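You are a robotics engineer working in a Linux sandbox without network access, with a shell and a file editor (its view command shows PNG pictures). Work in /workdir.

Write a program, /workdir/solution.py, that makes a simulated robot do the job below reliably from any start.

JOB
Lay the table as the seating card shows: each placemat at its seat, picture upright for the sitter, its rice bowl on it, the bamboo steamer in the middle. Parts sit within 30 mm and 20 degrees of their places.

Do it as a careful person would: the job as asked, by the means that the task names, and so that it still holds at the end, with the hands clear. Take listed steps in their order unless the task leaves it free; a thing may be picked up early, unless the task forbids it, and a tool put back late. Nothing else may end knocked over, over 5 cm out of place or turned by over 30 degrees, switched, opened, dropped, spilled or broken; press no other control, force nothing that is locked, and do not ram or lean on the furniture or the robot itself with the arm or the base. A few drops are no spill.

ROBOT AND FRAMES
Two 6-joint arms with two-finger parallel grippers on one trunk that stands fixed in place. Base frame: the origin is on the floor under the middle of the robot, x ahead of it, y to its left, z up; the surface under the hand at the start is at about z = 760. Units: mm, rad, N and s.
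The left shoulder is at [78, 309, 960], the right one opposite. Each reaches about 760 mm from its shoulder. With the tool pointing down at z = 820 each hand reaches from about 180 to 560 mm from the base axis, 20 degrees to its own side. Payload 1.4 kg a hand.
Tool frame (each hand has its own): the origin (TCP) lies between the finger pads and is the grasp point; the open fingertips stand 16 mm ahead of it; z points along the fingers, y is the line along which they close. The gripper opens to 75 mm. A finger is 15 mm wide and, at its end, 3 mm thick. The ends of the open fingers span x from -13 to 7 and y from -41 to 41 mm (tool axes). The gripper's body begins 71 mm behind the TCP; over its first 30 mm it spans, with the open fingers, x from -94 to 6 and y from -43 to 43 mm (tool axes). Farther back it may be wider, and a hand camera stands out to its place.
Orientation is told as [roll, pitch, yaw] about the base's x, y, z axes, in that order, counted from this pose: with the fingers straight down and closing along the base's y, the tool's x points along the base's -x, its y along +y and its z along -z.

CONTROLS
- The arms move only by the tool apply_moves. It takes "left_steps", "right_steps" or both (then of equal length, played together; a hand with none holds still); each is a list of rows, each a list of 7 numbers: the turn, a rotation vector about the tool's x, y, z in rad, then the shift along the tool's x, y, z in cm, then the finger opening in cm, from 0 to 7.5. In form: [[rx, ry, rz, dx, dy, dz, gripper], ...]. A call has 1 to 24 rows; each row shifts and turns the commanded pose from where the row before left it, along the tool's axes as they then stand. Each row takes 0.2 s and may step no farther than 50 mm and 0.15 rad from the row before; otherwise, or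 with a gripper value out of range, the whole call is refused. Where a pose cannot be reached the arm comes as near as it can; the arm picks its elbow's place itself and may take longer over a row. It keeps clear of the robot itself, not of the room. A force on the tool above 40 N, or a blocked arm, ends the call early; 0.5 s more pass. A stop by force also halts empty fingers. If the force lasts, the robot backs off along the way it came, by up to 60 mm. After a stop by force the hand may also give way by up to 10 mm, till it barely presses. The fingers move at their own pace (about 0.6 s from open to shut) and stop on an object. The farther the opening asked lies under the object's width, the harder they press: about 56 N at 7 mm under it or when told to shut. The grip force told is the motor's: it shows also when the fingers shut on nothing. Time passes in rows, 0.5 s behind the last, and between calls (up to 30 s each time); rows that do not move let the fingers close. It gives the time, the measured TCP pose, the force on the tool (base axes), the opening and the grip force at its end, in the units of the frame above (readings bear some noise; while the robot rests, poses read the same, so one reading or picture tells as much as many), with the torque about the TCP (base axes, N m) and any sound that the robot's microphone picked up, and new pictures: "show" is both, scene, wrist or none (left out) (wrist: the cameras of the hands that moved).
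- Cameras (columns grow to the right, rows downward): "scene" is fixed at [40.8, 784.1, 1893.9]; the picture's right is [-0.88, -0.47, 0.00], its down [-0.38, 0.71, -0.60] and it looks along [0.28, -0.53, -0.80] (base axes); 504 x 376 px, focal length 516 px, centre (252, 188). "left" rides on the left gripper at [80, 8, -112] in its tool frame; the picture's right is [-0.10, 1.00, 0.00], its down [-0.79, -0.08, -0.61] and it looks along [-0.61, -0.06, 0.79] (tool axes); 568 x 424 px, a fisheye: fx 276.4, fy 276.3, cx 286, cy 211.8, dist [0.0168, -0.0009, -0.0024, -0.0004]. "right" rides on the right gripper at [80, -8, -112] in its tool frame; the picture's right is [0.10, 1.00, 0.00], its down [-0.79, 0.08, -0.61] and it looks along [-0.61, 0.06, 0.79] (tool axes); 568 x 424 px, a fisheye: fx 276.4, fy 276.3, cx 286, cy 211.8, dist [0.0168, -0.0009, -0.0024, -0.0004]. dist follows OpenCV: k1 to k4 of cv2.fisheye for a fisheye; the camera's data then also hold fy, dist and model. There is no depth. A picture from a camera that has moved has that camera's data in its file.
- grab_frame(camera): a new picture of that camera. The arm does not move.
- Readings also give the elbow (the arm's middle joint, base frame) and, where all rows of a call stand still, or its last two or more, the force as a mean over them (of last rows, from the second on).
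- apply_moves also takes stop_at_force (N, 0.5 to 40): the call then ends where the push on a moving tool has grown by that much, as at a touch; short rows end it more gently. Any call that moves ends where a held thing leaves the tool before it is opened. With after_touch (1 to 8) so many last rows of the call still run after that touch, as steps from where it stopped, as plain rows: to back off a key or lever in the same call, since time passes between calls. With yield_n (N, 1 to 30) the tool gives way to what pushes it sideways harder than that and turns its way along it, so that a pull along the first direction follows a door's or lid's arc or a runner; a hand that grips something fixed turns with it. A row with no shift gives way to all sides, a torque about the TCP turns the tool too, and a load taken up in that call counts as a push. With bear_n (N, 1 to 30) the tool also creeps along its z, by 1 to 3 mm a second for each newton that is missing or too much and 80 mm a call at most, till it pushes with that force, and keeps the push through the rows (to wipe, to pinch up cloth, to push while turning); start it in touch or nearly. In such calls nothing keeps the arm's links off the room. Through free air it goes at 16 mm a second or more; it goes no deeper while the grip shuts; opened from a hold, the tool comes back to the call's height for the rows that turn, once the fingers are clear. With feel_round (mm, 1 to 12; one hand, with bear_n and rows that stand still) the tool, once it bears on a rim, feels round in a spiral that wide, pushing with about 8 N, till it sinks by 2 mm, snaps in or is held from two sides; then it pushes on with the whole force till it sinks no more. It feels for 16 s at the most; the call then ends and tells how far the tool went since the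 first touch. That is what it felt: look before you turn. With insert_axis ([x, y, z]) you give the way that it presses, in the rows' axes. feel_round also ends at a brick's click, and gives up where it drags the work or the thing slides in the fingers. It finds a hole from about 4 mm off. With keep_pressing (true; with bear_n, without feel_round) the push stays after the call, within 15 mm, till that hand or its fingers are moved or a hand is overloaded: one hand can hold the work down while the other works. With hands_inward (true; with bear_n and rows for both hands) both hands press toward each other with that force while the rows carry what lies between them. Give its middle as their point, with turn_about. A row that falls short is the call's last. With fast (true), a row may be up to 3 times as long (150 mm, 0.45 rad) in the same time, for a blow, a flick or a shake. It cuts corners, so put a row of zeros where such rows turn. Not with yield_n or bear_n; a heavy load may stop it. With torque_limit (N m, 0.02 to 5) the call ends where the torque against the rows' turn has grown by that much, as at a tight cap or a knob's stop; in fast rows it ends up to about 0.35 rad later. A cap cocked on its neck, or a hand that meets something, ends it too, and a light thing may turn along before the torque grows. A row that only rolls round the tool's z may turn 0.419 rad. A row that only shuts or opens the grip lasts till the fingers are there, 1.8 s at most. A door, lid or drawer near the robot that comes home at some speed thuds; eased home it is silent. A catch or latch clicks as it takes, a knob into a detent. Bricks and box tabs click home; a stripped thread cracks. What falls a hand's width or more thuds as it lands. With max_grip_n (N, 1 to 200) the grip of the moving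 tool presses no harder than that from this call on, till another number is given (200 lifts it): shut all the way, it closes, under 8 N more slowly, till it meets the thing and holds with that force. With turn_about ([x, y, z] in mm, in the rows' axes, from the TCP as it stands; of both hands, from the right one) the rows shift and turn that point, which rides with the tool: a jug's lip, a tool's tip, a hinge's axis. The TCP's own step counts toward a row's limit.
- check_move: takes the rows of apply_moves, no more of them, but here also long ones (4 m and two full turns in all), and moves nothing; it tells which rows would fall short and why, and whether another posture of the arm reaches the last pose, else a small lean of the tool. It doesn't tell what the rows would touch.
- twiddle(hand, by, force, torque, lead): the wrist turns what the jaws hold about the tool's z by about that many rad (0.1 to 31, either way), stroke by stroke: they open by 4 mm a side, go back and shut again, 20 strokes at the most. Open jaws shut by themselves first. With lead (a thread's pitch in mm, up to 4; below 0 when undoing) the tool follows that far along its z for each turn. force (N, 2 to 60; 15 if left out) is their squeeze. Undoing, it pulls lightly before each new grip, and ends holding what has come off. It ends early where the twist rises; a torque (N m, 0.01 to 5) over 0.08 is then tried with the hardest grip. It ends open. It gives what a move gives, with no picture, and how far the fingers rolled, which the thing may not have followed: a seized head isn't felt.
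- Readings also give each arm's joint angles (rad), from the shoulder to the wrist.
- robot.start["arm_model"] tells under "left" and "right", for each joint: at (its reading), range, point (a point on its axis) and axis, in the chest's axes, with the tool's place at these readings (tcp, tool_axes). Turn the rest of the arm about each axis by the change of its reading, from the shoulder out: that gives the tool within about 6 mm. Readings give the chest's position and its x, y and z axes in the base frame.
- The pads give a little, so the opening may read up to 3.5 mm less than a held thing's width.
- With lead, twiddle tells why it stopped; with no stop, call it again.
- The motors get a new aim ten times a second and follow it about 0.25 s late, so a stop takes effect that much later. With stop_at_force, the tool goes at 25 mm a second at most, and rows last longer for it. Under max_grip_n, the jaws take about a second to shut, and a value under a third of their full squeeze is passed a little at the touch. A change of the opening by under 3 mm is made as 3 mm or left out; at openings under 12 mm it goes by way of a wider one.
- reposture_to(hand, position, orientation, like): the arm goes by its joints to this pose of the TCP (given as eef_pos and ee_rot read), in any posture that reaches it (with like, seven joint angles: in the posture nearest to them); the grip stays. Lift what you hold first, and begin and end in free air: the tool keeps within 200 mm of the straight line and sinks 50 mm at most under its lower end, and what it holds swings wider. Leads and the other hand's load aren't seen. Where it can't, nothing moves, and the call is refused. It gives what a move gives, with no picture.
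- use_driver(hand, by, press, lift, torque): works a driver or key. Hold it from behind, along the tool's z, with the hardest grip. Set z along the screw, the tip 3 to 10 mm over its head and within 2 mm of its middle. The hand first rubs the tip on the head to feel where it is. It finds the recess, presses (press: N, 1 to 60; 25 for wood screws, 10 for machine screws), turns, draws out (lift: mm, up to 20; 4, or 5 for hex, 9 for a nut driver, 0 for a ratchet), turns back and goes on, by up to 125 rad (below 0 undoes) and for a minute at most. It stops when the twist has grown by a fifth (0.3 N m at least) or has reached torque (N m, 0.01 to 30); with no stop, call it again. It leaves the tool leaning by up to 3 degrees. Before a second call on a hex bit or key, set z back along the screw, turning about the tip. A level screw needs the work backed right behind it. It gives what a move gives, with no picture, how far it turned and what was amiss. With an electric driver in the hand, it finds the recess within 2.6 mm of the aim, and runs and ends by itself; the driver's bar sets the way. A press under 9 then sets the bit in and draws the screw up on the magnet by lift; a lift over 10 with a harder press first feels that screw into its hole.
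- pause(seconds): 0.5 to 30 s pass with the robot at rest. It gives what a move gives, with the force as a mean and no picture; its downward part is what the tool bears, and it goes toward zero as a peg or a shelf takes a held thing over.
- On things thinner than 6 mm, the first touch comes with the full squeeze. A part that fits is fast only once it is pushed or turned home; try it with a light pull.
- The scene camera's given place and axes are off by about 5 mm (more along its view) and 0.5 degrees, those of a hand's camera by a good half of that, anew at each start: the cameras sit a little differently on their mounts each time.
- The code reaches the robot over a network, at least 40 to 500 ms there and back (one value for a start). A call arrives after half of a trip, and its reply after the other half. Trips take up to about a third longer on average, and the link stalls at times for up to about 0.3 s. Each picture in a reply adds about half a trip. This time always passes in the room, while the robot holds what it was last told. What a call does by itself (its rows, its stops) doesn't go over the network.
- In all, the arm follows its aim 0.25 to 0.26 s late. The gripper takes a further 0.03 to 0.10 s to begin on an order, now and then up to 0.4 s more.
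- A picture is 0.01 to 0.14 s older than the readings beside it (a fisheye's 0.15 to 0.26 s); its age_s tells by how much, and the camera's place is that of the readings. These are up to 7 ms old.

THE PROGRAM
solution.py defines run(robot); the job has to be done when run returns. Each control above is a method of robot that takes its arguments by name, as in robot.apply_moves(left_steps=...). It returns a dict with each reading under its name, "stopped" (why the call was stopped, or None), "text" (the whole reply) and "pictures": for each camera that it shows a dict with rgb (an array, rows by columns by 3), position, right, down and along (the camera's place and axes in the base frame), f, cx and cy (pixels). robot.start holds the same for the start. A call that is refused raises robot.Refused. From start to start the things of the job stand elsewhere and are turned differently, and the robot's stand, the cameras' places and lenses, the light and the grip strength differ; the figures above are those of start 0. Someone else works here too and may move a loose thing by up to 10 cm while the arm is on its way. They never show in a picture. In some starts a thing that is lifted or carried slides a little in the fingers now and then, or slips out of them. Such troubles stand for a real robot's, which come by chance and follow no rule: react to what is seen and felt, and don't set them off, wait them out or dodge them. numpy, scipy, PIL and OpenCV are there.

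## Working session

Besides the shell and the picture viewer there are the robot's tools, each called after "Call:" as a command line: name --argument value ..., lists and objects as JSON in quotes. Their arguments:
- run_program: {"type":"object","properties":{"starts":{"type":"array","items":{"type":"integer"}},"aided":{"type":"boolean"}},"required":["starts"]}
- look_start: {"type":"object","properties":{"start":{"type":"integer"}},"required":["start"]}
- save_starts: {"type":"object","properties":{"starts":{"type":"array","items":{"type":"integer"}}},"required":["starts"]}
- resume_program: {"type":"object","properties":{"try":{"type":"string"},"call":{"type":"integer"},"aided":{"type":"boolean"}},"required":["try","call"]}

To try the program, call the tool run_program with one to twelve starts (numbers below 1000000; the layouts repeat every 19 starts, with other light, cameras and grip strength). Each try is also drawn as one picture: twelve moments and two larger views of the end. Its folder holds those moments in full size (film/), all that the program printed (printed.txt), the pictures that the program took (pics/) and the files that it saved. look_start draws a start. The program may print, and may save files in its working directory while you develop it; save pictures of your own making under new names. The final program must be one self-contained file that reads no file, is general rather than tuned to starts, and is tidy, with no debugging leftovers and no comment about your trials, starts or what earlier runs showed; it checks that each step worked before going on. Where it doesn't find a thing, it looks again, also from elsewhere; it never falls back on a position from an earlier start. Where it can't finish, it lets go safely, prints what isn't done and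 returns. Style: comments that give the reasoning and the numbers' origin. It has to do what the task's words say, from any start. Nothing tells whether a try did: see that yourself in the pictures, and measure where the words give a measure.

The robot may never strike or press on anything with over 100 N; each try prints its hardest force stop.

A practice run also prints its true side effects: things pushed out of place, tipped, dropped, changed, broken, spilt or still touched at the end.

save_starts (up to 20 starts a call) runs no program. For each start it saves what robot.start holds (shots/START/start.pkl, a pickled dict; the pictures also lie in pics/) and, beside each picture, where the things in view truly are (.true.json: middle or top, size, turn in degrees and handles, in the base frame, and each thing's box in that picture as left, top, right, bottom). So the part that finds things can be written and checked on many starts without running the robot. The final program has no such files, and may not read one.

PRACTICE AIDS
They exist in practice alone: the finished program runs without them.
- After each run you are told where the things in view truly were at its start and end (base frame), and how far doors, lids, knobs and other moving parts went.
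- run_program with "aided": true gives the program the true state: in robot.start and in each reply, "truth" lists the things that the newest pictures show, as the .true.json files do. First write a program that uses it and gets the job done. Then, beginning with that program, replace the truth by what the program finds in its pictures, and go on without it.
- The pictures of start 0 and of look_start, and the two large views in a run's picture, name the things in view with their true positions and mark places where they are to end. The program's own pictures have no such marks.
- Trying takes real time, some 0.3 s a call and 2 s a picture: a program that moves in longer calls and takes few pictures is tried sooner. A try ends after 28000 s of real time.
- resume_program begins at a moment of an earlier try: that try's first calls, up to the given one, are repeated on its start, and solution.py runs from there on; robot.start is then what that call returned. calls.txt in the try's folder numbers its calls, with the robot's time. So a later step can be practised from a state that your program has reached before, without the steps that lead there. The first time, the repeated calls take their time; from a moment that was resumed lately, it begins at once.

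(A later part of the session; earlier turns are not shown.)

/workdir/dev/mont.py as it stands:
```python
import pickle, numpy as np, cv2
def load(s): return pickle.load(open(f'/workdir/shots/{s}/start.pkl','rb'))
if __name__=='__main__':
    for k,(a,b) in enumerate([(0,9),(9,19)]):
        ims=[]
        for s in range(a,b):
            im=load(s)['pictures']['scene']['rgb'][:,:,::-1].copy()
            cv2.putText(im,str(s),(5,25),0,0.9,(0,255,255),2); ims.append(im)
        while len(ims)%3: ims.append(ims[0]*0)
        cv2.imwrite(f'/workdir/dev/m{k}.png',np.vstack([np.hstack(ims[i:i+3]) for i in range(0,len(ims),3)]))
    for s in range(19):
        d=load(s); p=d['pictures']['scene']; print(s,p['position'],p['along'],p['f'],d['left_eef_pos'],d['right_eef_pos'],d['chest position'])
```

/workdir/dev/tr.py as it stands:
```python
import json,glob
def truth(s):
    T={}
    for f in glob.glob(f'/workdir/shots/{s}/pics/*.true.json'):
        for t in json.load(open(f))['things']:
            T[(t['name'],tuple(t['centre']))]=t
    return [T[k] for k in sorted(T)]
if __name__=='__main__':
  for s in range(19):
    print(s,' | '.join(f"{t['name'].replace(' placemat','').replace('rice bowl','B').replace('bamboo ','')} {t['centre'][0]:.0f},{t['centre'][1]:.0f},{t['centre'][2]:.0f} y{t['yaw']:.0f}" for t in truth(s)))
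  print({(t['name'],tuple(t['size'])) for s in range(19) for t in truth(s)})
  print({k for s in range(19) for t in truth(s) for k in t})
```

View /workdir/dev/a.png

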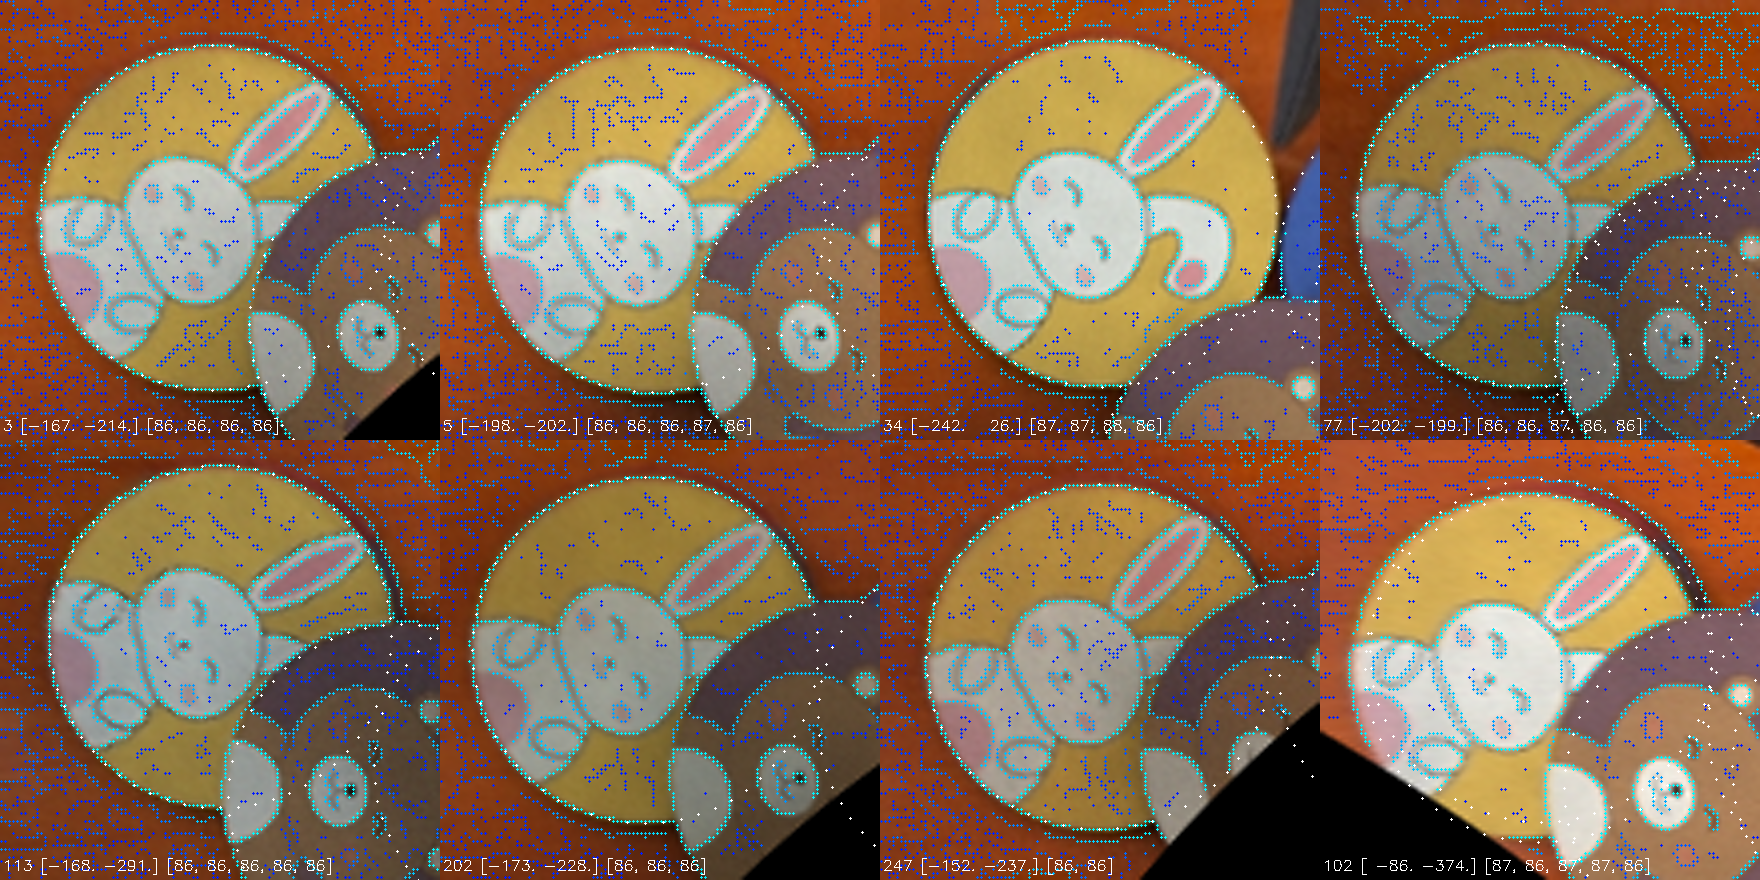

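```bash
cd /workdir; grep -n -A7 "STEP carry\|STEP park" runs/025_start0/printed.txt | grep -v slide | cut -c1-170 | sed -n '1,75p'
```

```text
2:STEP park a bowl left bowl [559. 307.] t=22 to [363.  524.3] 
3-  grasp [-1.7 -0.2 -2. ] width 13.3
4-  carried [-3.7 -0.   5.2] sag 14.5 width 12.6
5-  set [-0.7  0.6 -1.2] width 12.6
6-   seen rice bowl off expected by [ 2.  -3.3] z 789.0 tilt 0 
7:STEP park a bowl right bowl [ 326. -239.] t=56 to [ 301.8 -180.2] 
8-  grasp [ 0.9 -1.  -1.7] width 12.6
9-  carried [-0.2 -1.2  1.7] sag 5.600000000000023 width 9.2
10-  set [-0.3 -0.1 -5.6] width 9.2
11-   seen rice bowl off expected by [-6.8  9.2] z 789.0 tilt 0 
12:STEP park a steamer right steamer [ 590. -387.] t=83 to [ 361.1 -347.1] 
13-  grasp [ 0.4 -2.1 -2.8] width 5.2
14-  carried [-8.3  0.5 10.4] sag 15.600000000000023 width 4.4
15-  set [-1.3  0.4 -3. ] width 4.4
16-  HINDERED time: 110.8
17-left_eef_pos: [363.2, 396.2, 981.2]
18-left_ee_rot: [-0.005, -0.065, 0.3]
19-left_wrist_force: [0.5, 0.2, 0.2]
--
178:STEP carry a bowl to its place right bowl [ 360. -523.] t=631 to [ 720.6 -275.5] 
179-  grasp [-1.7 -0.8 -0.4] width 11.8
180-  carried [-12.4   0.1  -3.7] sag 9.5 width 11.1
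181-  set [ 2.2 -0.6 -7.9] width 11.1
182-   seen rice bowl off expected by [ 4.4 -6.5] z 793.0 tilt 0 
183:STEP carry a bowl to its place left bowl [365. 521.] t=669 to [690.  277.7] 
184-  grasp [-0.7  0.8 -2.9] width 15.5
185-  carried [-11.3   0.9   2.7] sag 9.399999999999977 width 14.1
186-  set [ 2.8  0.8 -4.6] width 14.1
187-   seen rice bowl off expected by [-2.   6.3] z 793.0 tilt 0 
188:STEP carry a bowl to its place right bowl [ 295. -171.] t=706 to [ 580.  -503.6] 
189-  grasp [-2.4 -1.  -1.6] width 11.8
190-  carried [-10.9   3.5   0.7] sag 4.0 width 10.4
191-  set [ 1.  -0.1 -7.6] width 10.4
192-   seen rice bowl off expected by [ 8.  -1.4] z 793.0 tilt 0 
193:STEP carry a bowl to its place left bowl [321. 381.] t=744 to [525.1 488.9] 
194-  grasp [-1.1  2.1 -0.2] width 12.6
195-  carried [-3.2  3.6  2. ] sag 5.5 width 11.8
196-  set [-0.7 -1.2  1.2] width 11.8
197-   seen rice bowl off expected by [ 3.9 -2.9] z 793.0 tilt 0 
198:STEP carry a bowl to its place left bowl [340. 219.] t=774 to [318.9 -20.3] 
199-  grasp [-0.3  1.6 -3.2] width 12.6
200-  carried [-2.6 -2.1  2.4] sag 6.100000000000023 width 11.5
201-  set [-2.3 -0.6 -3.1] width 11.5
202-   seen rice bowl off expected by [15.1  0.3] z 793.0 tilt 0 
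203:STEP carry a bowl to its place left bowl [334. -20.] t=804 to [318.9 -20.3] 
204-  grasp [-2.6 -0.9 -2.4] width 12.9
205-  carried [-2.6 -2.3 -1.3] sag 9.5 width 12.2
206-  set [-0.1 -0.8 -4.7] width 12.2
207-   seen rice bowl off expected by [17.1  0.3] z 793.0 tilt 0 
208:STEP carry a bowl to its place left bowl [336. -20.] t=830 to [318.9 -20.3] 
209-  grasp [-3.7  0.3 -4.2] width 13.7
210-  carried [-0.5 -0.  -5.6] sag 5.100000000000023 width 12.9
211-  set [-2.3 -1.6 -5.6] width 12.9
212-   seen rice bowl off expected by [14.1 -2.7] z 793.0 tilt 0 
213:STEP carry a bowl to its place left bowl [333. -23.] t=855 to [318.9 -20.3] 
214-  grasp [-2.5  0.6 -1.4] width 11.8
215-  carried [-1.3  1.9 -0.2] sag 5.5 width 9.2
216-  set [ 0.5 -3.6 -2.2] width 9.2
217-   seen rice bowl off expected by [19.1  5.3] z 793.0 tilt 0 
218:STEP carry a bowl to its place left bowl [338. -15.] t=880 to [318.9 -20.3] 
219-  grasp [-2.  -0.3 -2.8] width 11.1
220-  carried [-2.7  1.6 -4.5] sag 8.399999999999977 width 10.7
221-  set [-0.9 -4.  -4.2] width 10.7
222-   seen rice bowl off expected by [14.1 -1.7] z 793.0 tilt 0 
223:STEP carry a bowl to its place left bowl [333. -22.] t=906 to [318.9 -20.3] 
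224-  grasp [-3.9  0.1 -2.6] width 13.3
225-  carried [-1.6  0.1 -1.9] sag 7.2000000000000455 width 12.2
226-  set [-0.9 -2.7 -4.3] width 12.2
227-   seen rice bowl off expected by [15.1 -2.7] z 793.0 tilt 0 
228:STEP carry a bowl to its place left bowl [334. -23.] t=931 to [318.9 -20.3] 
229-  grasp [-3.5  3.9 -3.9] width 11.1
230-  carried [-0.5  1.8 -3. ] sag 5.899999999999977 width 9.2
231-  set [-0.5 -2.8 -4. ] width 9.2
232-   seen rice bowl off expected by [19.1  5.3] z 793.0 tilt 0 
233:STEP carry a bowl to its place left bowl [338. -15.] t=956 to [318.9 -20.3] 
```

```bash
cd /workdir; wc -l dev/src/*.py dev/aided.py dev/mock.py; cat dev/build.sh
```

```text
   52 dev/src/p1_base.py
  188 dev/src/p2_view.py
  299 dev/src/p3_find.py
  145 dev/src/p4_arm.py
  139 dev/src/p5_scene.py
  313 dev/src/p6_acts.py
   28 dev/src/p7_look.py
  317 dev/src/p8_job.py
   85 dev/aided.py
   91 dev/mock.py
 1657 total
cd /workdir/dev; cat src/p*.py "$@" > ../solution.py
```

```bash
cd /workdir; cat dev/src/p1_base.py dev/src/p2_view.py
```

```text
import cv2
import numpy as np
from scipy.optimize import least_squares, linear_sum_assignment
from scipy.sparse import coo_matrix
from scipy.sparse.csgraph import dijkstra
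from scipy.spatial.transform import Rotation

TOP = 760.0                      # height of the table top
TABLE_SIZE = (700.0, 1240.0)     # depth and width as measured; its place is fitted in every run
MAT_R, MAT_H = 85.0, 4.0         # sizes of the things, mm
BOWL_R, BOWL_H = 57.0, 58.0
STEAMER_R, STEAMER_H = 88.0, 52.0
PLATE_X, PLATE_Y, PLATE_Z = 165.0, 410.0, 842.0     # the plate that carries the arms
SIDE = {"left": 1, "right": -1}
UP = np.array([0.0, 0.0, 1.0])
QUARTER = np.pi / 2


def norm(v):
    return np.linalg.norm(v, axis=-1)


def unit(v):
    return v / (norm(v)[..., None] + 1e-9)


def towards(angle):
    return np.stack([np.cos(angle), np.sin(angle)], -1)


def bearing(v):
    return np.arctan2(v[..., 1], v[..., 0])


def wrap(angle):
    return (angle + np.pi) % (2 * np.pi) - np.pi


def at_height(xy, z):
    xy = np.asarray(xy, float)
    return np.concatenate([xy, np.broadcast_to(z, xy.shape[:-1])[..., None]], -1)


def turn(rotvec):
    return Rotation.from_rotvec(rotvec).as_matrix()


def spin(xy, angle):
    c, s = np.cos(angle), np.sin(angle)
    return np.asarray(xy) @ np.array([[c, s], [-s, c]])


# ---------------------------------------------------------------- pictures and the table

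# Outline of the open left hand in its own picture, with 8 px to spare; the right is its mirror image.
HAND_OUTLINE = np.array([(212, 168), (232, 172), (236, 290), (352, 285), (344, 160), (366, 158), (392, 192),
                         (462, 245), (487, 302), (440, 365), (432, 400), (410, 424), (190, 424), (160, 395),
                         (158, 360), (108, 305), (140, 243), (190, 200)])
CORNERS = np.array([(1, 1), (1, -1), (-1, -1), (-1, 1)]) / 2


def side_planes(corners, eye):
    """For each side of a rectangle its ends as seen from the eye, and the normal of their plane, pointing outward."""
    first, second = corners - eye, np.roll(corners, -1, 0) - eye
    return unit(first), unit(second), -unit(np.cross(first, second))


class Table:
    """The top as a rectangle: middle, turn, depth (away from the robot) and width."""

    def __init__(self, values):
        self.values = np.array(values, float)
        self.middle, self.yaw, self.size = self.values[:2], self.values[2], self.values[3:]

    def to_base(self, local):
        return self.middle + spin(local, self.yaw)

    def margin(self, xy):
        """How far inside the nearest edge a point lies."""
        return (self.size / 2 - np.abs(spin(xy - self.middle, -self.yaw))).min(-1)

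    def edge_planes(self, eye):
        return side_planes(at_height(self.to_base(CORNERS * self.size), TOP), eye)


class View:
    """One picture and the camera's pose.

    A hand camera's pose as told is off by some degrees about the fingertips. Most of that stays the same
    in the camera's own axes (the arm's bias); the rest (change) is fitted to the table's edges in each picture.
    """

    def __init__(self, picture, arm=None):
        self.rgb = np.asarray(picture["rgb"], np.float32)
        self.told = (np.array(picture["position"], float),
                     np.array([picture["right"], picture["down"], picture["along"]], float))
        hand = self.hand = arm and arm.hand
        self.pivot, self.bias = (arm.pos, arm.bias) if arm else (self.told[0], np.zeros(6))
        self.doubt = np.repeat([3.5, 0.012] if arm else [5.0, 0.008], 3)     # mm and rad
        self.shift_pose(np.zeros(6))
        self.focal = np.array([picture["f"], picture.get("fy", picture["f"])])
        self.centre = np.array([picture["cx"], picture["cy"]])
        self.dist = picture["dist"] if hand else (1 / 3, 2 / 15, 17 / 315, 62 / 2835)     # a pinhole: the series of tan
        height, width = self.rgb.shape[:2]
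        rows, columns = np.indices((height, width))
        self.clear = (np.hypot(columns - self.centre[0], rows - self.centre[1]) < 304).astype(np.uint8)   # lens's rim
        self.clear[:2] = self.clear[-2:] = self.clear[:, :2] = self.clear[:, -2:] = 0
        if hand:
            outline = HAND_OUTLINE if hand == "left" else HAND_OUTLINE * (-1, 1) + (width, 0)
            cv2.fillPoly(self.clear, [outline.astype(np.int32)], 0)
        # The wood is far redder than anything on or around it, in light and in shade.
        soft = cv2.GaussianBlur(self.rgb, (0, 0), 0.8)
        red = (soft[..., 0] - soft[..., 1]) / (soft[..., 0] + 15)
        reddish = red[(red > 0.38) & (self.clear > 0)]
        self.wood = red / (np.median(reddish) if len(reddish) > 500 else 0.53)
        self.edges = {}

    def bend(self, angle):
        return 1 + sum(k * angle ** (2 * i + 2) for i, k in enumerate(self.dist))

    def project(self, points):
        q = (points - self.eye) @ self.axes.T
        angle = np.minimum(np.arctan2(norm(q[..., :2]), q[..., 2]), 1.4)
        return self.centre + self.focal * unit(q[..., :2]) * (angle * self.bend(angle))[..., None]

    def own_rays(self, pixels):
        """Unit rays in the camera's own axes."""
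        q = (pixels - self.centre) / self.focal
        angle = norm(q)
        for _ in range(5):
            angle = norm(q) / self.bend(angle)
        return at_height(unit(q) * np.sin(angle)[..., None], np.cos(angle))

    def sample(self, image, points):
        """The image's values where these points (rows by columns by 3) show."""
        pixels = self.project(points).astype(np.float32)
        return cv2.remap(image, pixels[..., 0], pixels[..., 1], cv2.INTER_LINEAR)

    def shift_pose(self, change):
        shift, swing = (self.bias + change).reshape(2, 3) @ self.told[1]
        self.change, rot = change, turn(swing)
        self.eye, self.axes = self.pivot + rot @ (self.told[0] - self.pivot) + shift, self.told[1] @ rot.T

    def red_patches(self):
        """Masks of the larger patches that are about as red as the wood, the largest first."""
        mask = cv2.morphologyEx((self.wood > 0.55).astype(np.uint8), cv2.MORPH_OPEN, np.ones((3, 3)))
        _, labels, stats, _ = cv2.connectedComponentsWithStats(mask * self.clear, connectivity=4)
        areas = stats[1:, cv2.CC_STAT_AREA]
        return [(labels == 1 + i).astype(np.uint8) for i in np.argsort(-areas) if areas[i] > 1000]

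    def border_of(self, mask):
        """Points on the sharp border of a red patch, to a part of a pixel, and the way inward at each."""
        border = (mask > cv2.erode(mask, np.ones((3, 3)))) & (cv2.erode(self.clear, np.ones((5, 5))) > 0)
        soft = cv2.GaussianBlur(self.wood, (0, 0), 1.0)
        slope = np.stack(np.gradient(soft)[::-1], -1)[border]
        sharp = norm(slope) > 0.08                  # the border of a glare is much softer than an edge
        slope, pixels, level = slope[sharp], np.argwhere(border)[sharp, ::-1], soft[border][sharp]
        return pixels + slope * ((0.5 - level) / norm(slope) ** 2)[:, None], unit(slope)

    def find_edges(self, table, slack):
        """Collect rays along each edge of the table, within slack (rad) of where it is expected."""
        self.edges = {}
        patches = self.red_patches()
        if not patches:
            return
        pixels, inward = self.border_of(patches[0])
        own = self.own_rays(pixels)
        rays = own @ self.axes
        outward = unit(self.own_rays(pixels - inward) @ self.axes - rays)
        crossing = self.eye + rays * ((PLATE_Z - self.eye[2]) / np.minimum(rays[:, 2], -1e-3))[:, None]
        outward[(crossing[:, 0] < PLATE_X + 12) & (np.abs(crossing[:, 1]) < PLATE_Y + 20)] = 0   # the plate's edge
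        rng = np.random.default_rng(0)
        for edge, (first, second, normal) in enumerate(zip(*table.edge_planes(self.eye))):
            near = ((np.abs(rays @ normal) < slack) & (outward @ normal > 0.9)
                    & (np.cross(rays, first) @ normal > -slack) & (np.cross(second, rays) @ normal > -slack))
            if near.sum() < 25 or normal[2] < -0.12:      # seen from outside, the top's side passes for the top
                continue
            pairs = rays[near][rng.integers(near.sum(), size=(2, 150))]
            trials = unit(np.cross(*pairs))
            trials = (trials * np.sign(trials @ normal)[:, None])[np.abs(trials @ normal) > np.cos(slack)]
            if not len(trials):
                continue
            off = rays[near] @ trials.T * self.focal[0]
            # An edge has no wood beyond it: that tells it from the foot of the card.
            best = ((np.abs(off) < 0.8).sum(0) - (off > 3).sum(0)).argmax()
            on = np.abs(off[:, best]) < 1.0
            if on.sum() >= 25:
                # Two points stand for the line: the means of its halves.
                line = own[near][on]
                order = (line @ self.axes @ (second - first)).argsort()
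                self.edges[edge] = unit(np.array([half.mean(0) for half in np.array_split(line[order], 2)]))

    def misfit(self, table):
        """Distances of the found edges from the table's, in units of their error (a third of a pixel)."""
        normals = table.edge_planes(self.eye)[2]
        return {edge: rays @ self.axes @ normals[edge] * self.focal[0] * 3 for edge, rays in self.edges.items()}

    def strain(self, table):
        return sum(part @ part for part in [self.change / self.doubt, *self.misfit(table).values()])

    def strain_without(self, edge, table):
        def misfits(x):
            self.shift_pose(x * self.doubt)
            return np.concatenate([x] + [part for other, part in self.misfit(table).items() if other != edge])

        return least_squares(misfits, np.zeros(6), method="lm").cost


def fit_views(views, table=None):
    """Correct the views' poses by the table's edges. If the table isn't given, find it and the arms' biases too."""
    unknown = table is None

    def apply(x):
        # Each number counts in units of its doubt. The table is looked for in front of the robot.
        for view, change in zip(views, x[:6 * len(views)].reshape(-1, 6)):
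            if unknown and view.hand:
                view.bias = x[-12:].reshape(2, 6)[int(view.hand == "left")] * np.repeat([3.0, 0.05], 3)
            view.shift_pose(change * view.doubt)
        return Table([535, 0, 0, *TABLE_SIZE] + x[-17:-12] * [100, 100, 0.2, 3, 3]) if unknown else table

    def misfits(x):
        fitted = apply(x)
        return np.concatenate([x] + [part for view in views for part in view.misfit(fitted).values()])

    x = np.zeros(6 * len(views) + 17 * unknown)
    for slack in (0.2, 0.08, 0.04) if unknown else (0.06, 0.025):
        fitted = apply(x)
        for view in views:
            view.find_edges(fitted, slack)
        # Drop what can't be an edge: the one whose loss helps most, while the view fits badly.
        while True:
            x = least_squares(misfits, x, method="lm", max_nfev=8 * len(x)).x
            fitted = apply(x)
            worst = max(views, key=lambda view: view.strain(fitted))
            if worst.strain(fitted) < 22 or not worst.edges:
                break
            del worst.edges[min(worst.edges, key=lambda edge: worst.strain_without(edge, fitted))]
    return fitted
```

```bash
cd /workdir; cat dev/src/p3_find.py
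```

```text
# ---------------------------------------------------------------- finding the card

# The card as measured: its size, the lean of its face, and the plan of the table on that face
# (scale, and its middle to the right of and above the middle of the foot).
CARD_WIDTH, CARD_DEPTH, CARD_H, CARD_LEAN = 340.0, 124.0, 230.0, np.radians(25.3)
PLAN_SCALE, PLAN_MIDDLE = 0.2368, np.array([-10.8, 162.0])


class Card:
    """The card, by the middle of its footprint and the way that its back points."""

    def __init__(self, xy, yaw):
        self.xy, self.yaw = np.array(xy, float), yaw
        self.back, self.left = towards(yaw), towards(yaw + QUARTER)
        self.foot = self.xy - CARD_DEPTH / 2 * self.back
        self.axes = np.array([at_height(-self.left, 0.0), at_height(np.sin(CARD_LEAN) * self.back, np.cos(CARD_LEAN))])

    def gap(self, xy):
        beyond = np.abs(spin(xy - self.xy, -self.yaw)) - (CARD_DEPTH / 2, CARD_WIDTH / 2)
        return norm(np.maximum(beyond, 0)) + np.minimum(beyond.max(-1), 0)

    def on_plan(self, local):
        """Where the plan shows points of the table, given in the table's own axes."""
        return at_height(self.foot, TOP) + (PLAN_MIDDLE + PLAN_SCALE * spin(local, QUARTER)) @ self.axes

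    def off_outline(self, view, own_rays):
        """By how many pixels these rays pass outside each side of the plan."""
        return own_rays @ view.axes @ side_planes(self.on_plan(CORNERS * TABLE_SIZE), view.eye)[2].T * view.focal[0]


def find_card(view, table):
    """The card, from the outline of its orange plan, or None. The view's pose is corrected with it."""
    start = view.change
    for patch in view.red_patches()[:5]:
        cv2.drawContours(patch, cv2.findContours(patch, cv2.RETR_EXTERNAL, cv2.CHAIN_APPROX_NONE)[0], -1, 1, -1)
        own = view.own_rays(view.border_of(patch)[0])[::2]
        view.shift_pose(start)
        # The patch's size tells roughly how far off it is.
        far = PLAN_SCALE * view.focal[0] * np.sqrt(0.8 * np.prod(TABLE_SIZE) / patch.sum())
        guess = view.eye + far * view.own_rays(np.argwhere(patch).mean(0)[::-1]) @ view.axes
        if len(own) < 80 or table.margin(guess[:2]) < -150:
            continue

        def misfits(x, scale):
            view.shift_pose(x[:6] * view.doubt)
            off = Card(x[6:8], x[8]).off_outline(view, own).max(1)
            # Where a picture or a label touches the outline, the border strays: the logarithm disregards that.
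            return np.concatenate([x[:6], np.sign(off) * np.sqrt(np.log1p((off / scale) ** 2)),
                                   *view.misfit(table).values()])

        x = np.r_[start / view.doubt, guess[:2], table.yaw]
        for scale in (15, 3, 0.7):
            x = least_squares(misfits, x, args=(scale,), method="lm", max_nfev=200).x
        misfits(x, 1)
        card = Card(x[6:8], x[8])
        on = np.abs(card.off_outline(view, own)) < 1
        if on.any(1).mean() > 0.55 and on.sum(0).min() > 8 and view.strain(table) < 60 and table.margin(card.xy) > 0:
            return card
    view.shift_pose(start)
    return None


# ---------------------------------------------------------------- finding round things

SIZES = {"mat": (MAT_R, MAT_H), "bowl": (BOWL_R, BOWL_H), "steamer": (STEAMER_R, STEAMER_H)}
SIGHT = 760.0                    # farther from a hand camera, a pixel covers too much of the table
AROUND = np.arange(120) * np.pi / 60
RADII = np.arange(6.0, 77.0, 5.0)        # where a mat's picture is compared
# The legend under the plan, in the plan's own millimetres: its row, the first mat, the pitch, a mat's radius,
# and the way from a mat to its bowl.
LEGEND_X, LEGEND_Y, LEGEND_WIDTH, LEGEND_R, LEGEND_BOWL = -498.0, 572.0, 1380.0, 57.0, np.array([-2.0, -124.0])


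class Thing:
    def __init__(self, kind, xy, shown=0.0):
        self.kind, self.xy = kind, np.array(xy, float)
        self.radius, self.height = SIZES[kind]
        self.shown = shown       # the share of its rim that was in the picture
        self.seat = None         # of a mat: the seat that shows its picture, once that is known
        self.askew = None        # of a mat: how far it has yet to turn
        self.below = []          # of a mat: the mats that it lies on
        self.tints = []          # of a bowl: the colour of its outside, from each view that showed it
        self.buns = []           # of the steamer: light spots in it, from its middle
        self.fresh = False       # seen well since a hand last touched anything
        self.done = False        # has been found in its place
        self.misses = []         # how far from its aim it came to stand


class Seat:
    def __init__(self, xy, picture):
        self.xy, self.picture = xy, picture
        self.tint = None         # of its bowl


def weighted_sums(image, weights):
    return cv2.filter2D(image.astype(np.float32), -1, weights, borderType=cv2.BORDER_CONSTANT)


class Flat:
    """A picture laid out on a square grid. locate() tells where a point of the grid lies in the room."""

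    def __init__(self, view, low, high, cell, locate):
        self.low, self.cell = np.array(low), cell
        self.xy = np.stack(np.meshgrid(*(np.arange(a, b, cell) for a, b in zip(low, high)), indexing="ij"), -1)
        points = locate(self.xy)
        self.rgb, self.wood = view.sample(view.rgb, points), view.sample(view.wood, points)
        self.seen = (view.sample(view.clear, points) > 0) & (norm(points - view.eye) < SIGHT)
        # Edges, one cell wide, as complex numbers with twice their angle, so that light-dark and dark-light
        # count alike, and with a size that levels off, so that a faint edge counts nearly as much as a strong one.
        along_x, along_y = np.gradient(cv2.GaussianBlur(np.sqrt(self.rgb), (0, 0), 0.7), axis=(0, 1))
        twice = ((along_x + 1j * along_y) ** 2).sum(-1)
        size, across = np.abs(twice), cell * towards(np.angle(twice) / 2)
        crest = size > np.maximum(self.at(size, self.xy + across), self.at(size, self.xy - across))
        self.edge = crest * self.seen * twice / (size + 0.15)

    def at(self, image, xy):
        index = ((xy - self.low) / self.cell).astype(np.float32).reshape(-1, xy.shape[-2], 2)
        values = cv2.remap(image.astype(np.float32), index[..., 1], index[..., 0], cv2.INTER_LINEAR)
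        return values.reshape(xy.shape[:-1] + image.shape[2:])

    def offsets(self, radius):
        steps = self.cell * np.arange(-int(radius / self.cell) - 3, int(radius / self.cell) + 4)
        return np.stack(np.meshgrid(steps, steps, indexing="ij"), -1)

    def disc_share(self, mask, radius):
        """For every cell, the share of the disc round it that lies in the mask."""
        disc = norm(self.offsets(radius)) < radius
        return weighted_sums(mask, disc / disc.sum())

    def ring_merit(self, radius, mask):
        """For every cell, the share of the ring round it that runs along edges, less a fifth of its share in the mask."""
        offsets = self.offsets(radius)
        ring, twice = np.exp(-((norm(offsets) - radius) / (1.4 * self.cell)) ** 2), 2 * bearing(offsets)
        along = (weighted_sums(self.edge.real * mask, ring * np.cos(twice))
                 + weighted_sums(self.edge.imag * mask, ring * np.sin(twice)))
        return along * self.cell / (2 * np.pi * radius) - 0.2 * weighted_sums(mask, ring / ring.sum())

    def on_ring(self, xy, radius, mask, width=1.2):
        """The edge cells in the mask: their offsets from xy, and how well each fits the ring."""
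        cells = mask & (np.abs(self.edge) > 0.1)
        offsets = self.xy[cells] - xy
        along = np.maximum((self.edge[cells] * np.exp(-2j * bearing(offsets))).real - 0.1, 0)
        return offsets, along * np.exp(-((norm(offsets) - radius) / (width * self.cell)) ** 2)

    def best_ring(self, merit, radius, mask):
        """Middle and radius of the ring with the best merit, fitted to its edge cells."""
        xy, grown = self.xy[np.unravel_index(merit.argmax(), merit.shape)], 0.0
        for width in (2.0, 1.6, 1.2, 1.2):
            offsets, weights = self.on_ring(xy, radius + grown, mask, width)
            rows = np.c_[unit(offsets), np.ones(len(offsets))]
            # A short arc can't tell its radius, so that is held to the known one as by ten cells.
            step = np.linalg.solve((rows.T * weights) @ rows + np.diag([1, 1, 10]),
                                   (rows.T * weights) @ (norm(offsets) - radius))
            xy, grown = xy + step[:2], step[2]
        return xy, radius + grown

    def rim_share(self, xy, radius, mask):
        return self.at(mask, xy + radius * towards(AROUND)).mean()

    def picture(self, xy, mask, scale=1.0, blur=0.1, angle=0.0):
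        """The colours on rings round xy, smoothed within the mask, and how much each counts."""
        rings = xy + scale * RADII[:, None, None] * towards(AROUND + angle)
        weight, rgb = (cv2.GaussianBlur(image.astype(np.float32), (0, 0), blur / self.cell)
                       for image in (mask, self.rgb * mask[..., None]))
        return (self.at(rgb / (weight[..., None] + 1e-6), rings),
                (self.at(weight, rings) > 0.8) * RADII[:, None] / (RADII.sum() * len(AROUND)))


def compare(colours, weights, picture):
    """How unlike a picture these colours are at the best, and by what angle they are turned against it."""
    turned = np.stack([np.roll(picture, shift, 1) for shift in range(len(AROUND))])
    own, mixed, other = ((weights[..., None] * a * b).sum((-3, -2)) + 1e-9
                         for a, b in ((colours, colours), (colours, turned), (turned, turned)))
    # The light differs freely, its colour by a tenth at the most.
    gain = mixed.sum(1, keepdims=True) / other.sum(1, keepdims=True)
    gain = np.clip(mixed / other, 0.9 * gain, 1.1 * gain)
    unlike = np.sqrt(np.maximum((own - 2 * gain * mixed + gain ** 2 * other).sum(1), 0) / own.sum())
    return unlike.min(), wrap(AROUND[unlike.argmin()])


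def tint_of(rgb):
    """A colour apart from its brightness."""
    return np.median(rgb / (rgb.sum(-1, keepdims=True) + 1), 0)


def read_card(view, card, table):
    """The seats and the steamer's place, or None if the picture doesn't show all of that clearly."""
    flat = Flat(view, (-600, -780), (400, 680), 4.0, card.on_plan)
    on_plan = (np.abs(flat.xy) < np.array(TABLE_SIZE) / 2 - 20).all(-1)
    merit = flat.ring_merit(MAT_R, flat.seen) * on_plan
    spots = []
    while merit.max() > 0.17:
        spots.append(flat.best_ring(merit, MAT_R, on_plan)[0])
        merit[norm(flat.xy - spots[-1]) < 2 * MAT_R] = 0
    if len(spots) < 2 or not flat.seen[on_plan].all():
        return None
    middle = spots.pop(norm(np.array(spots)).argmin())
    seats = [Seat(table.to_base(xy), flat.picture(xy, flat.seen, angle=-table.yaw)[0]) for xy in spots]
    cells = [np.array([LEGEND_X, LEGEND_Y - i * LEGEND_WIDTH / len(seats)]) for i in range(len(seats))]
    shown = [flat.picture(xy, flat.seen, LEGEND_R / MAT_R) for xy in cells]
    unlike = np.array([[compare(*icon, seat.picture)[0] for icon in shown] for seat in seats])
    DBG("card", np.array(spots), middle, (100 * unlike).round())
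    for seat, row, i in zip(seats, unlike, linear_sum_assignment(unlike)[1]):
        bowl = cells[i] + LEGEND_BOWL + 15 * towards(AROUND)
        if row[i] > 0.16 or shown[i][1].sum() < 0.9 or flat.at(flat.seen, bowl).min() < 1:
            return None
        seat.tint = tint_of(flat.at(flat.rgb, bowl))
    return seats, table.to_base(middle)


def hidden(view, points, things, card):
    """Which of these points lie behind the tall things or the card."""
    gaps = [np.ones(points.shape[:-1])]
    for rise in (2, 12, 24, 36, 48, 60, 120, 200):
        share = np.maximum(TOP + rise - points[..., 2], 0) / (view.eye[2] - points[..., 2])
        xy = points[..., :2] + share[..., None] * (view.eye - points)[..., :2]
        # A bowl widens from a foot of 30 mm.
        gaps += [norm(xy - t.xy) - 5 - (min(t.radius, 30 + 0.8 * rise) if t.kind == "bowl" else t.radius)
                 for t in things if rise <= 60]
        gaps += [card.gap(xy) - 8] if card else []
    return np.min(gaps, 0) < 0


def lay_flat(view, table, height):
    reach = np.abs(spin(table.size / 2 * [(1, 1), (1, -1)], table.yaw)).max(0)
    return Flat(view, table.middle - reach, table.middle + reach, 2.0, lambda xy: at_height(xy, TOP + height))


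def find_tall(view, table, card):
    """The bowls and the steamer, by their rims: a bowl is pale inside, the steamer tan."""
    found = []
    for kind in ("steamer", "bowl"):
        radius, height = SIZES[kind]
        flat = lay_flat(view, table, height)
        red, green, blue = np.moveaxis(flat.rgb, -1, 0)
        pale = flat.rgb.max(-1) - flat.rgb.min(-1) < 0.25 * flat.rgb.max(-1)
        right = pale if kind == "bowl" else (flat.wood < 0.8) & (blue < 0.72 * green) & (green < red)
        inside = flat.disc_share(flat.seen, radius - 4) + 1e-3
        merit = flat.ring_merit(radius, flat.seen)
        merit *= ((flat.disc_share(right & flat.seen, radius - 4) / inside > (0.93 if kind == "bowl" else 0.45))
                  & (inside > 0.4) & (table.margin(flat.xy) > 25))
        merit *= card.gap(flat.xy) > radius - 15 if card else 1
        for thing in found:
            merit[norm(flat.xy - thing.xy) < thing.radius + radius - 15] = 0
        while merit.max() > 0.18:
            best = merit.max()
            xy = flat.best_ring(merit, radius, flat.seen)[0]
            merit[norm(flat.xy - xy) < 2 * radius - 15] = 0
            found.append(Thing(kind, xy, flat.rim_share(xy, radius, flat.seen)))
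            found[-1].merit = best
    return found


def find_mats(view, table, card, tall, seats):
    """The mats by their rims, also those that peep out from under others; their order; their pictures."""
    flat = lay_flat(view, table, MAT_H)
    rows, columns = np.nonzero(flat.seen & (table.margin(flat.xy) > 4))
    free = np.zeros_like(flat.seen)
    free[rows, columns] = ~hidden(view, at_height(flat.xy[rows, columns], TOP + MAT_H), tall, card)
    inside = flat.disc_share(free, MAT_R - 4)
    possible = (inside > 0.15) & (flat.disc_share(free & (flat.wood > 0.8), MAT_R - 4) < 0.02 + 0.15 * inside)
    possible &= table.margin(flat.xy) > 60
    mats, unexplained = [], free.copy()
    while len(mats) < len(seats):
        merit = flat.ring_merit(MAT_R + 0.5, unexplained) * possible
        if merit.max() < 0.07:
            break
        xy, radius = flat.best_ring(merit, MAT_R + 0.5, unexplained)
        mats.append(Thing("mat", xy, flat.rim_share(xy, MAT_R, free)))
        mats[-1].merit, mats[-1].seen_radius = merit.max(), radius
        # Its own side shows too, towards the camera.
        side = (view.eye[:2] - xy) * MAT_H / (view.eye[2] - TOP)
        unexplained &= segment_distance(flat.xy, xy, xy + side) > radius + 2.5

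    def rim_within(mat, other):
        within = free & (norm(flat.xy - other.xy) < other.seen_radius - 3)
        return flat.on_ring(mat.xy, mat.seen_radius, within)[1].sum()

    # Of two that overlap, the upper is the one whose rim shows inside the other.
    for i, first in enumerate(mats):
        for second in mats[i + 1:]:
            if norm(first.xy - second.xy) < 2 * MAT_R - 4:
                upper, lower = (first, second) if rim_within(first, second) >= rim_within(second, first) else (second, first)
                upper.below.append(lower)
    for mat in mats:
        mask = free & (norm(flat.xy - mat.xy) < MAT_R - 1)
        for upper in mats:
            if mat in upper.below:
                mask &= norm(flat.xy - upper.xy) > MAT_R + 5
        colours, weights = flat.picture(mat.xy, mask, blur=4.0)
        fits = sorted((*compare(colours, weights, seat.picture), i) for i, seat in enumerate(seats))
        mat.fits, mat.weight = fits, weights.sum()
        if weights.sum() > 0.25 and fits[0][0] < min(0.2, 0.75 * fits[1][0]):
            mat.seat, mat.askew = seats[fits[0][2]], -fits[0][1]
    for mat in mats:
        # One that lies on others is nearer to the camera than the grid.
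        levels = bool(mat.below) + any(lower.below for lower in mat.below)
        mat.xy += (view.eye[:2] - mat.xy) * levels * MAT_H / (view.eye[2] - TOP)
    return mats
```

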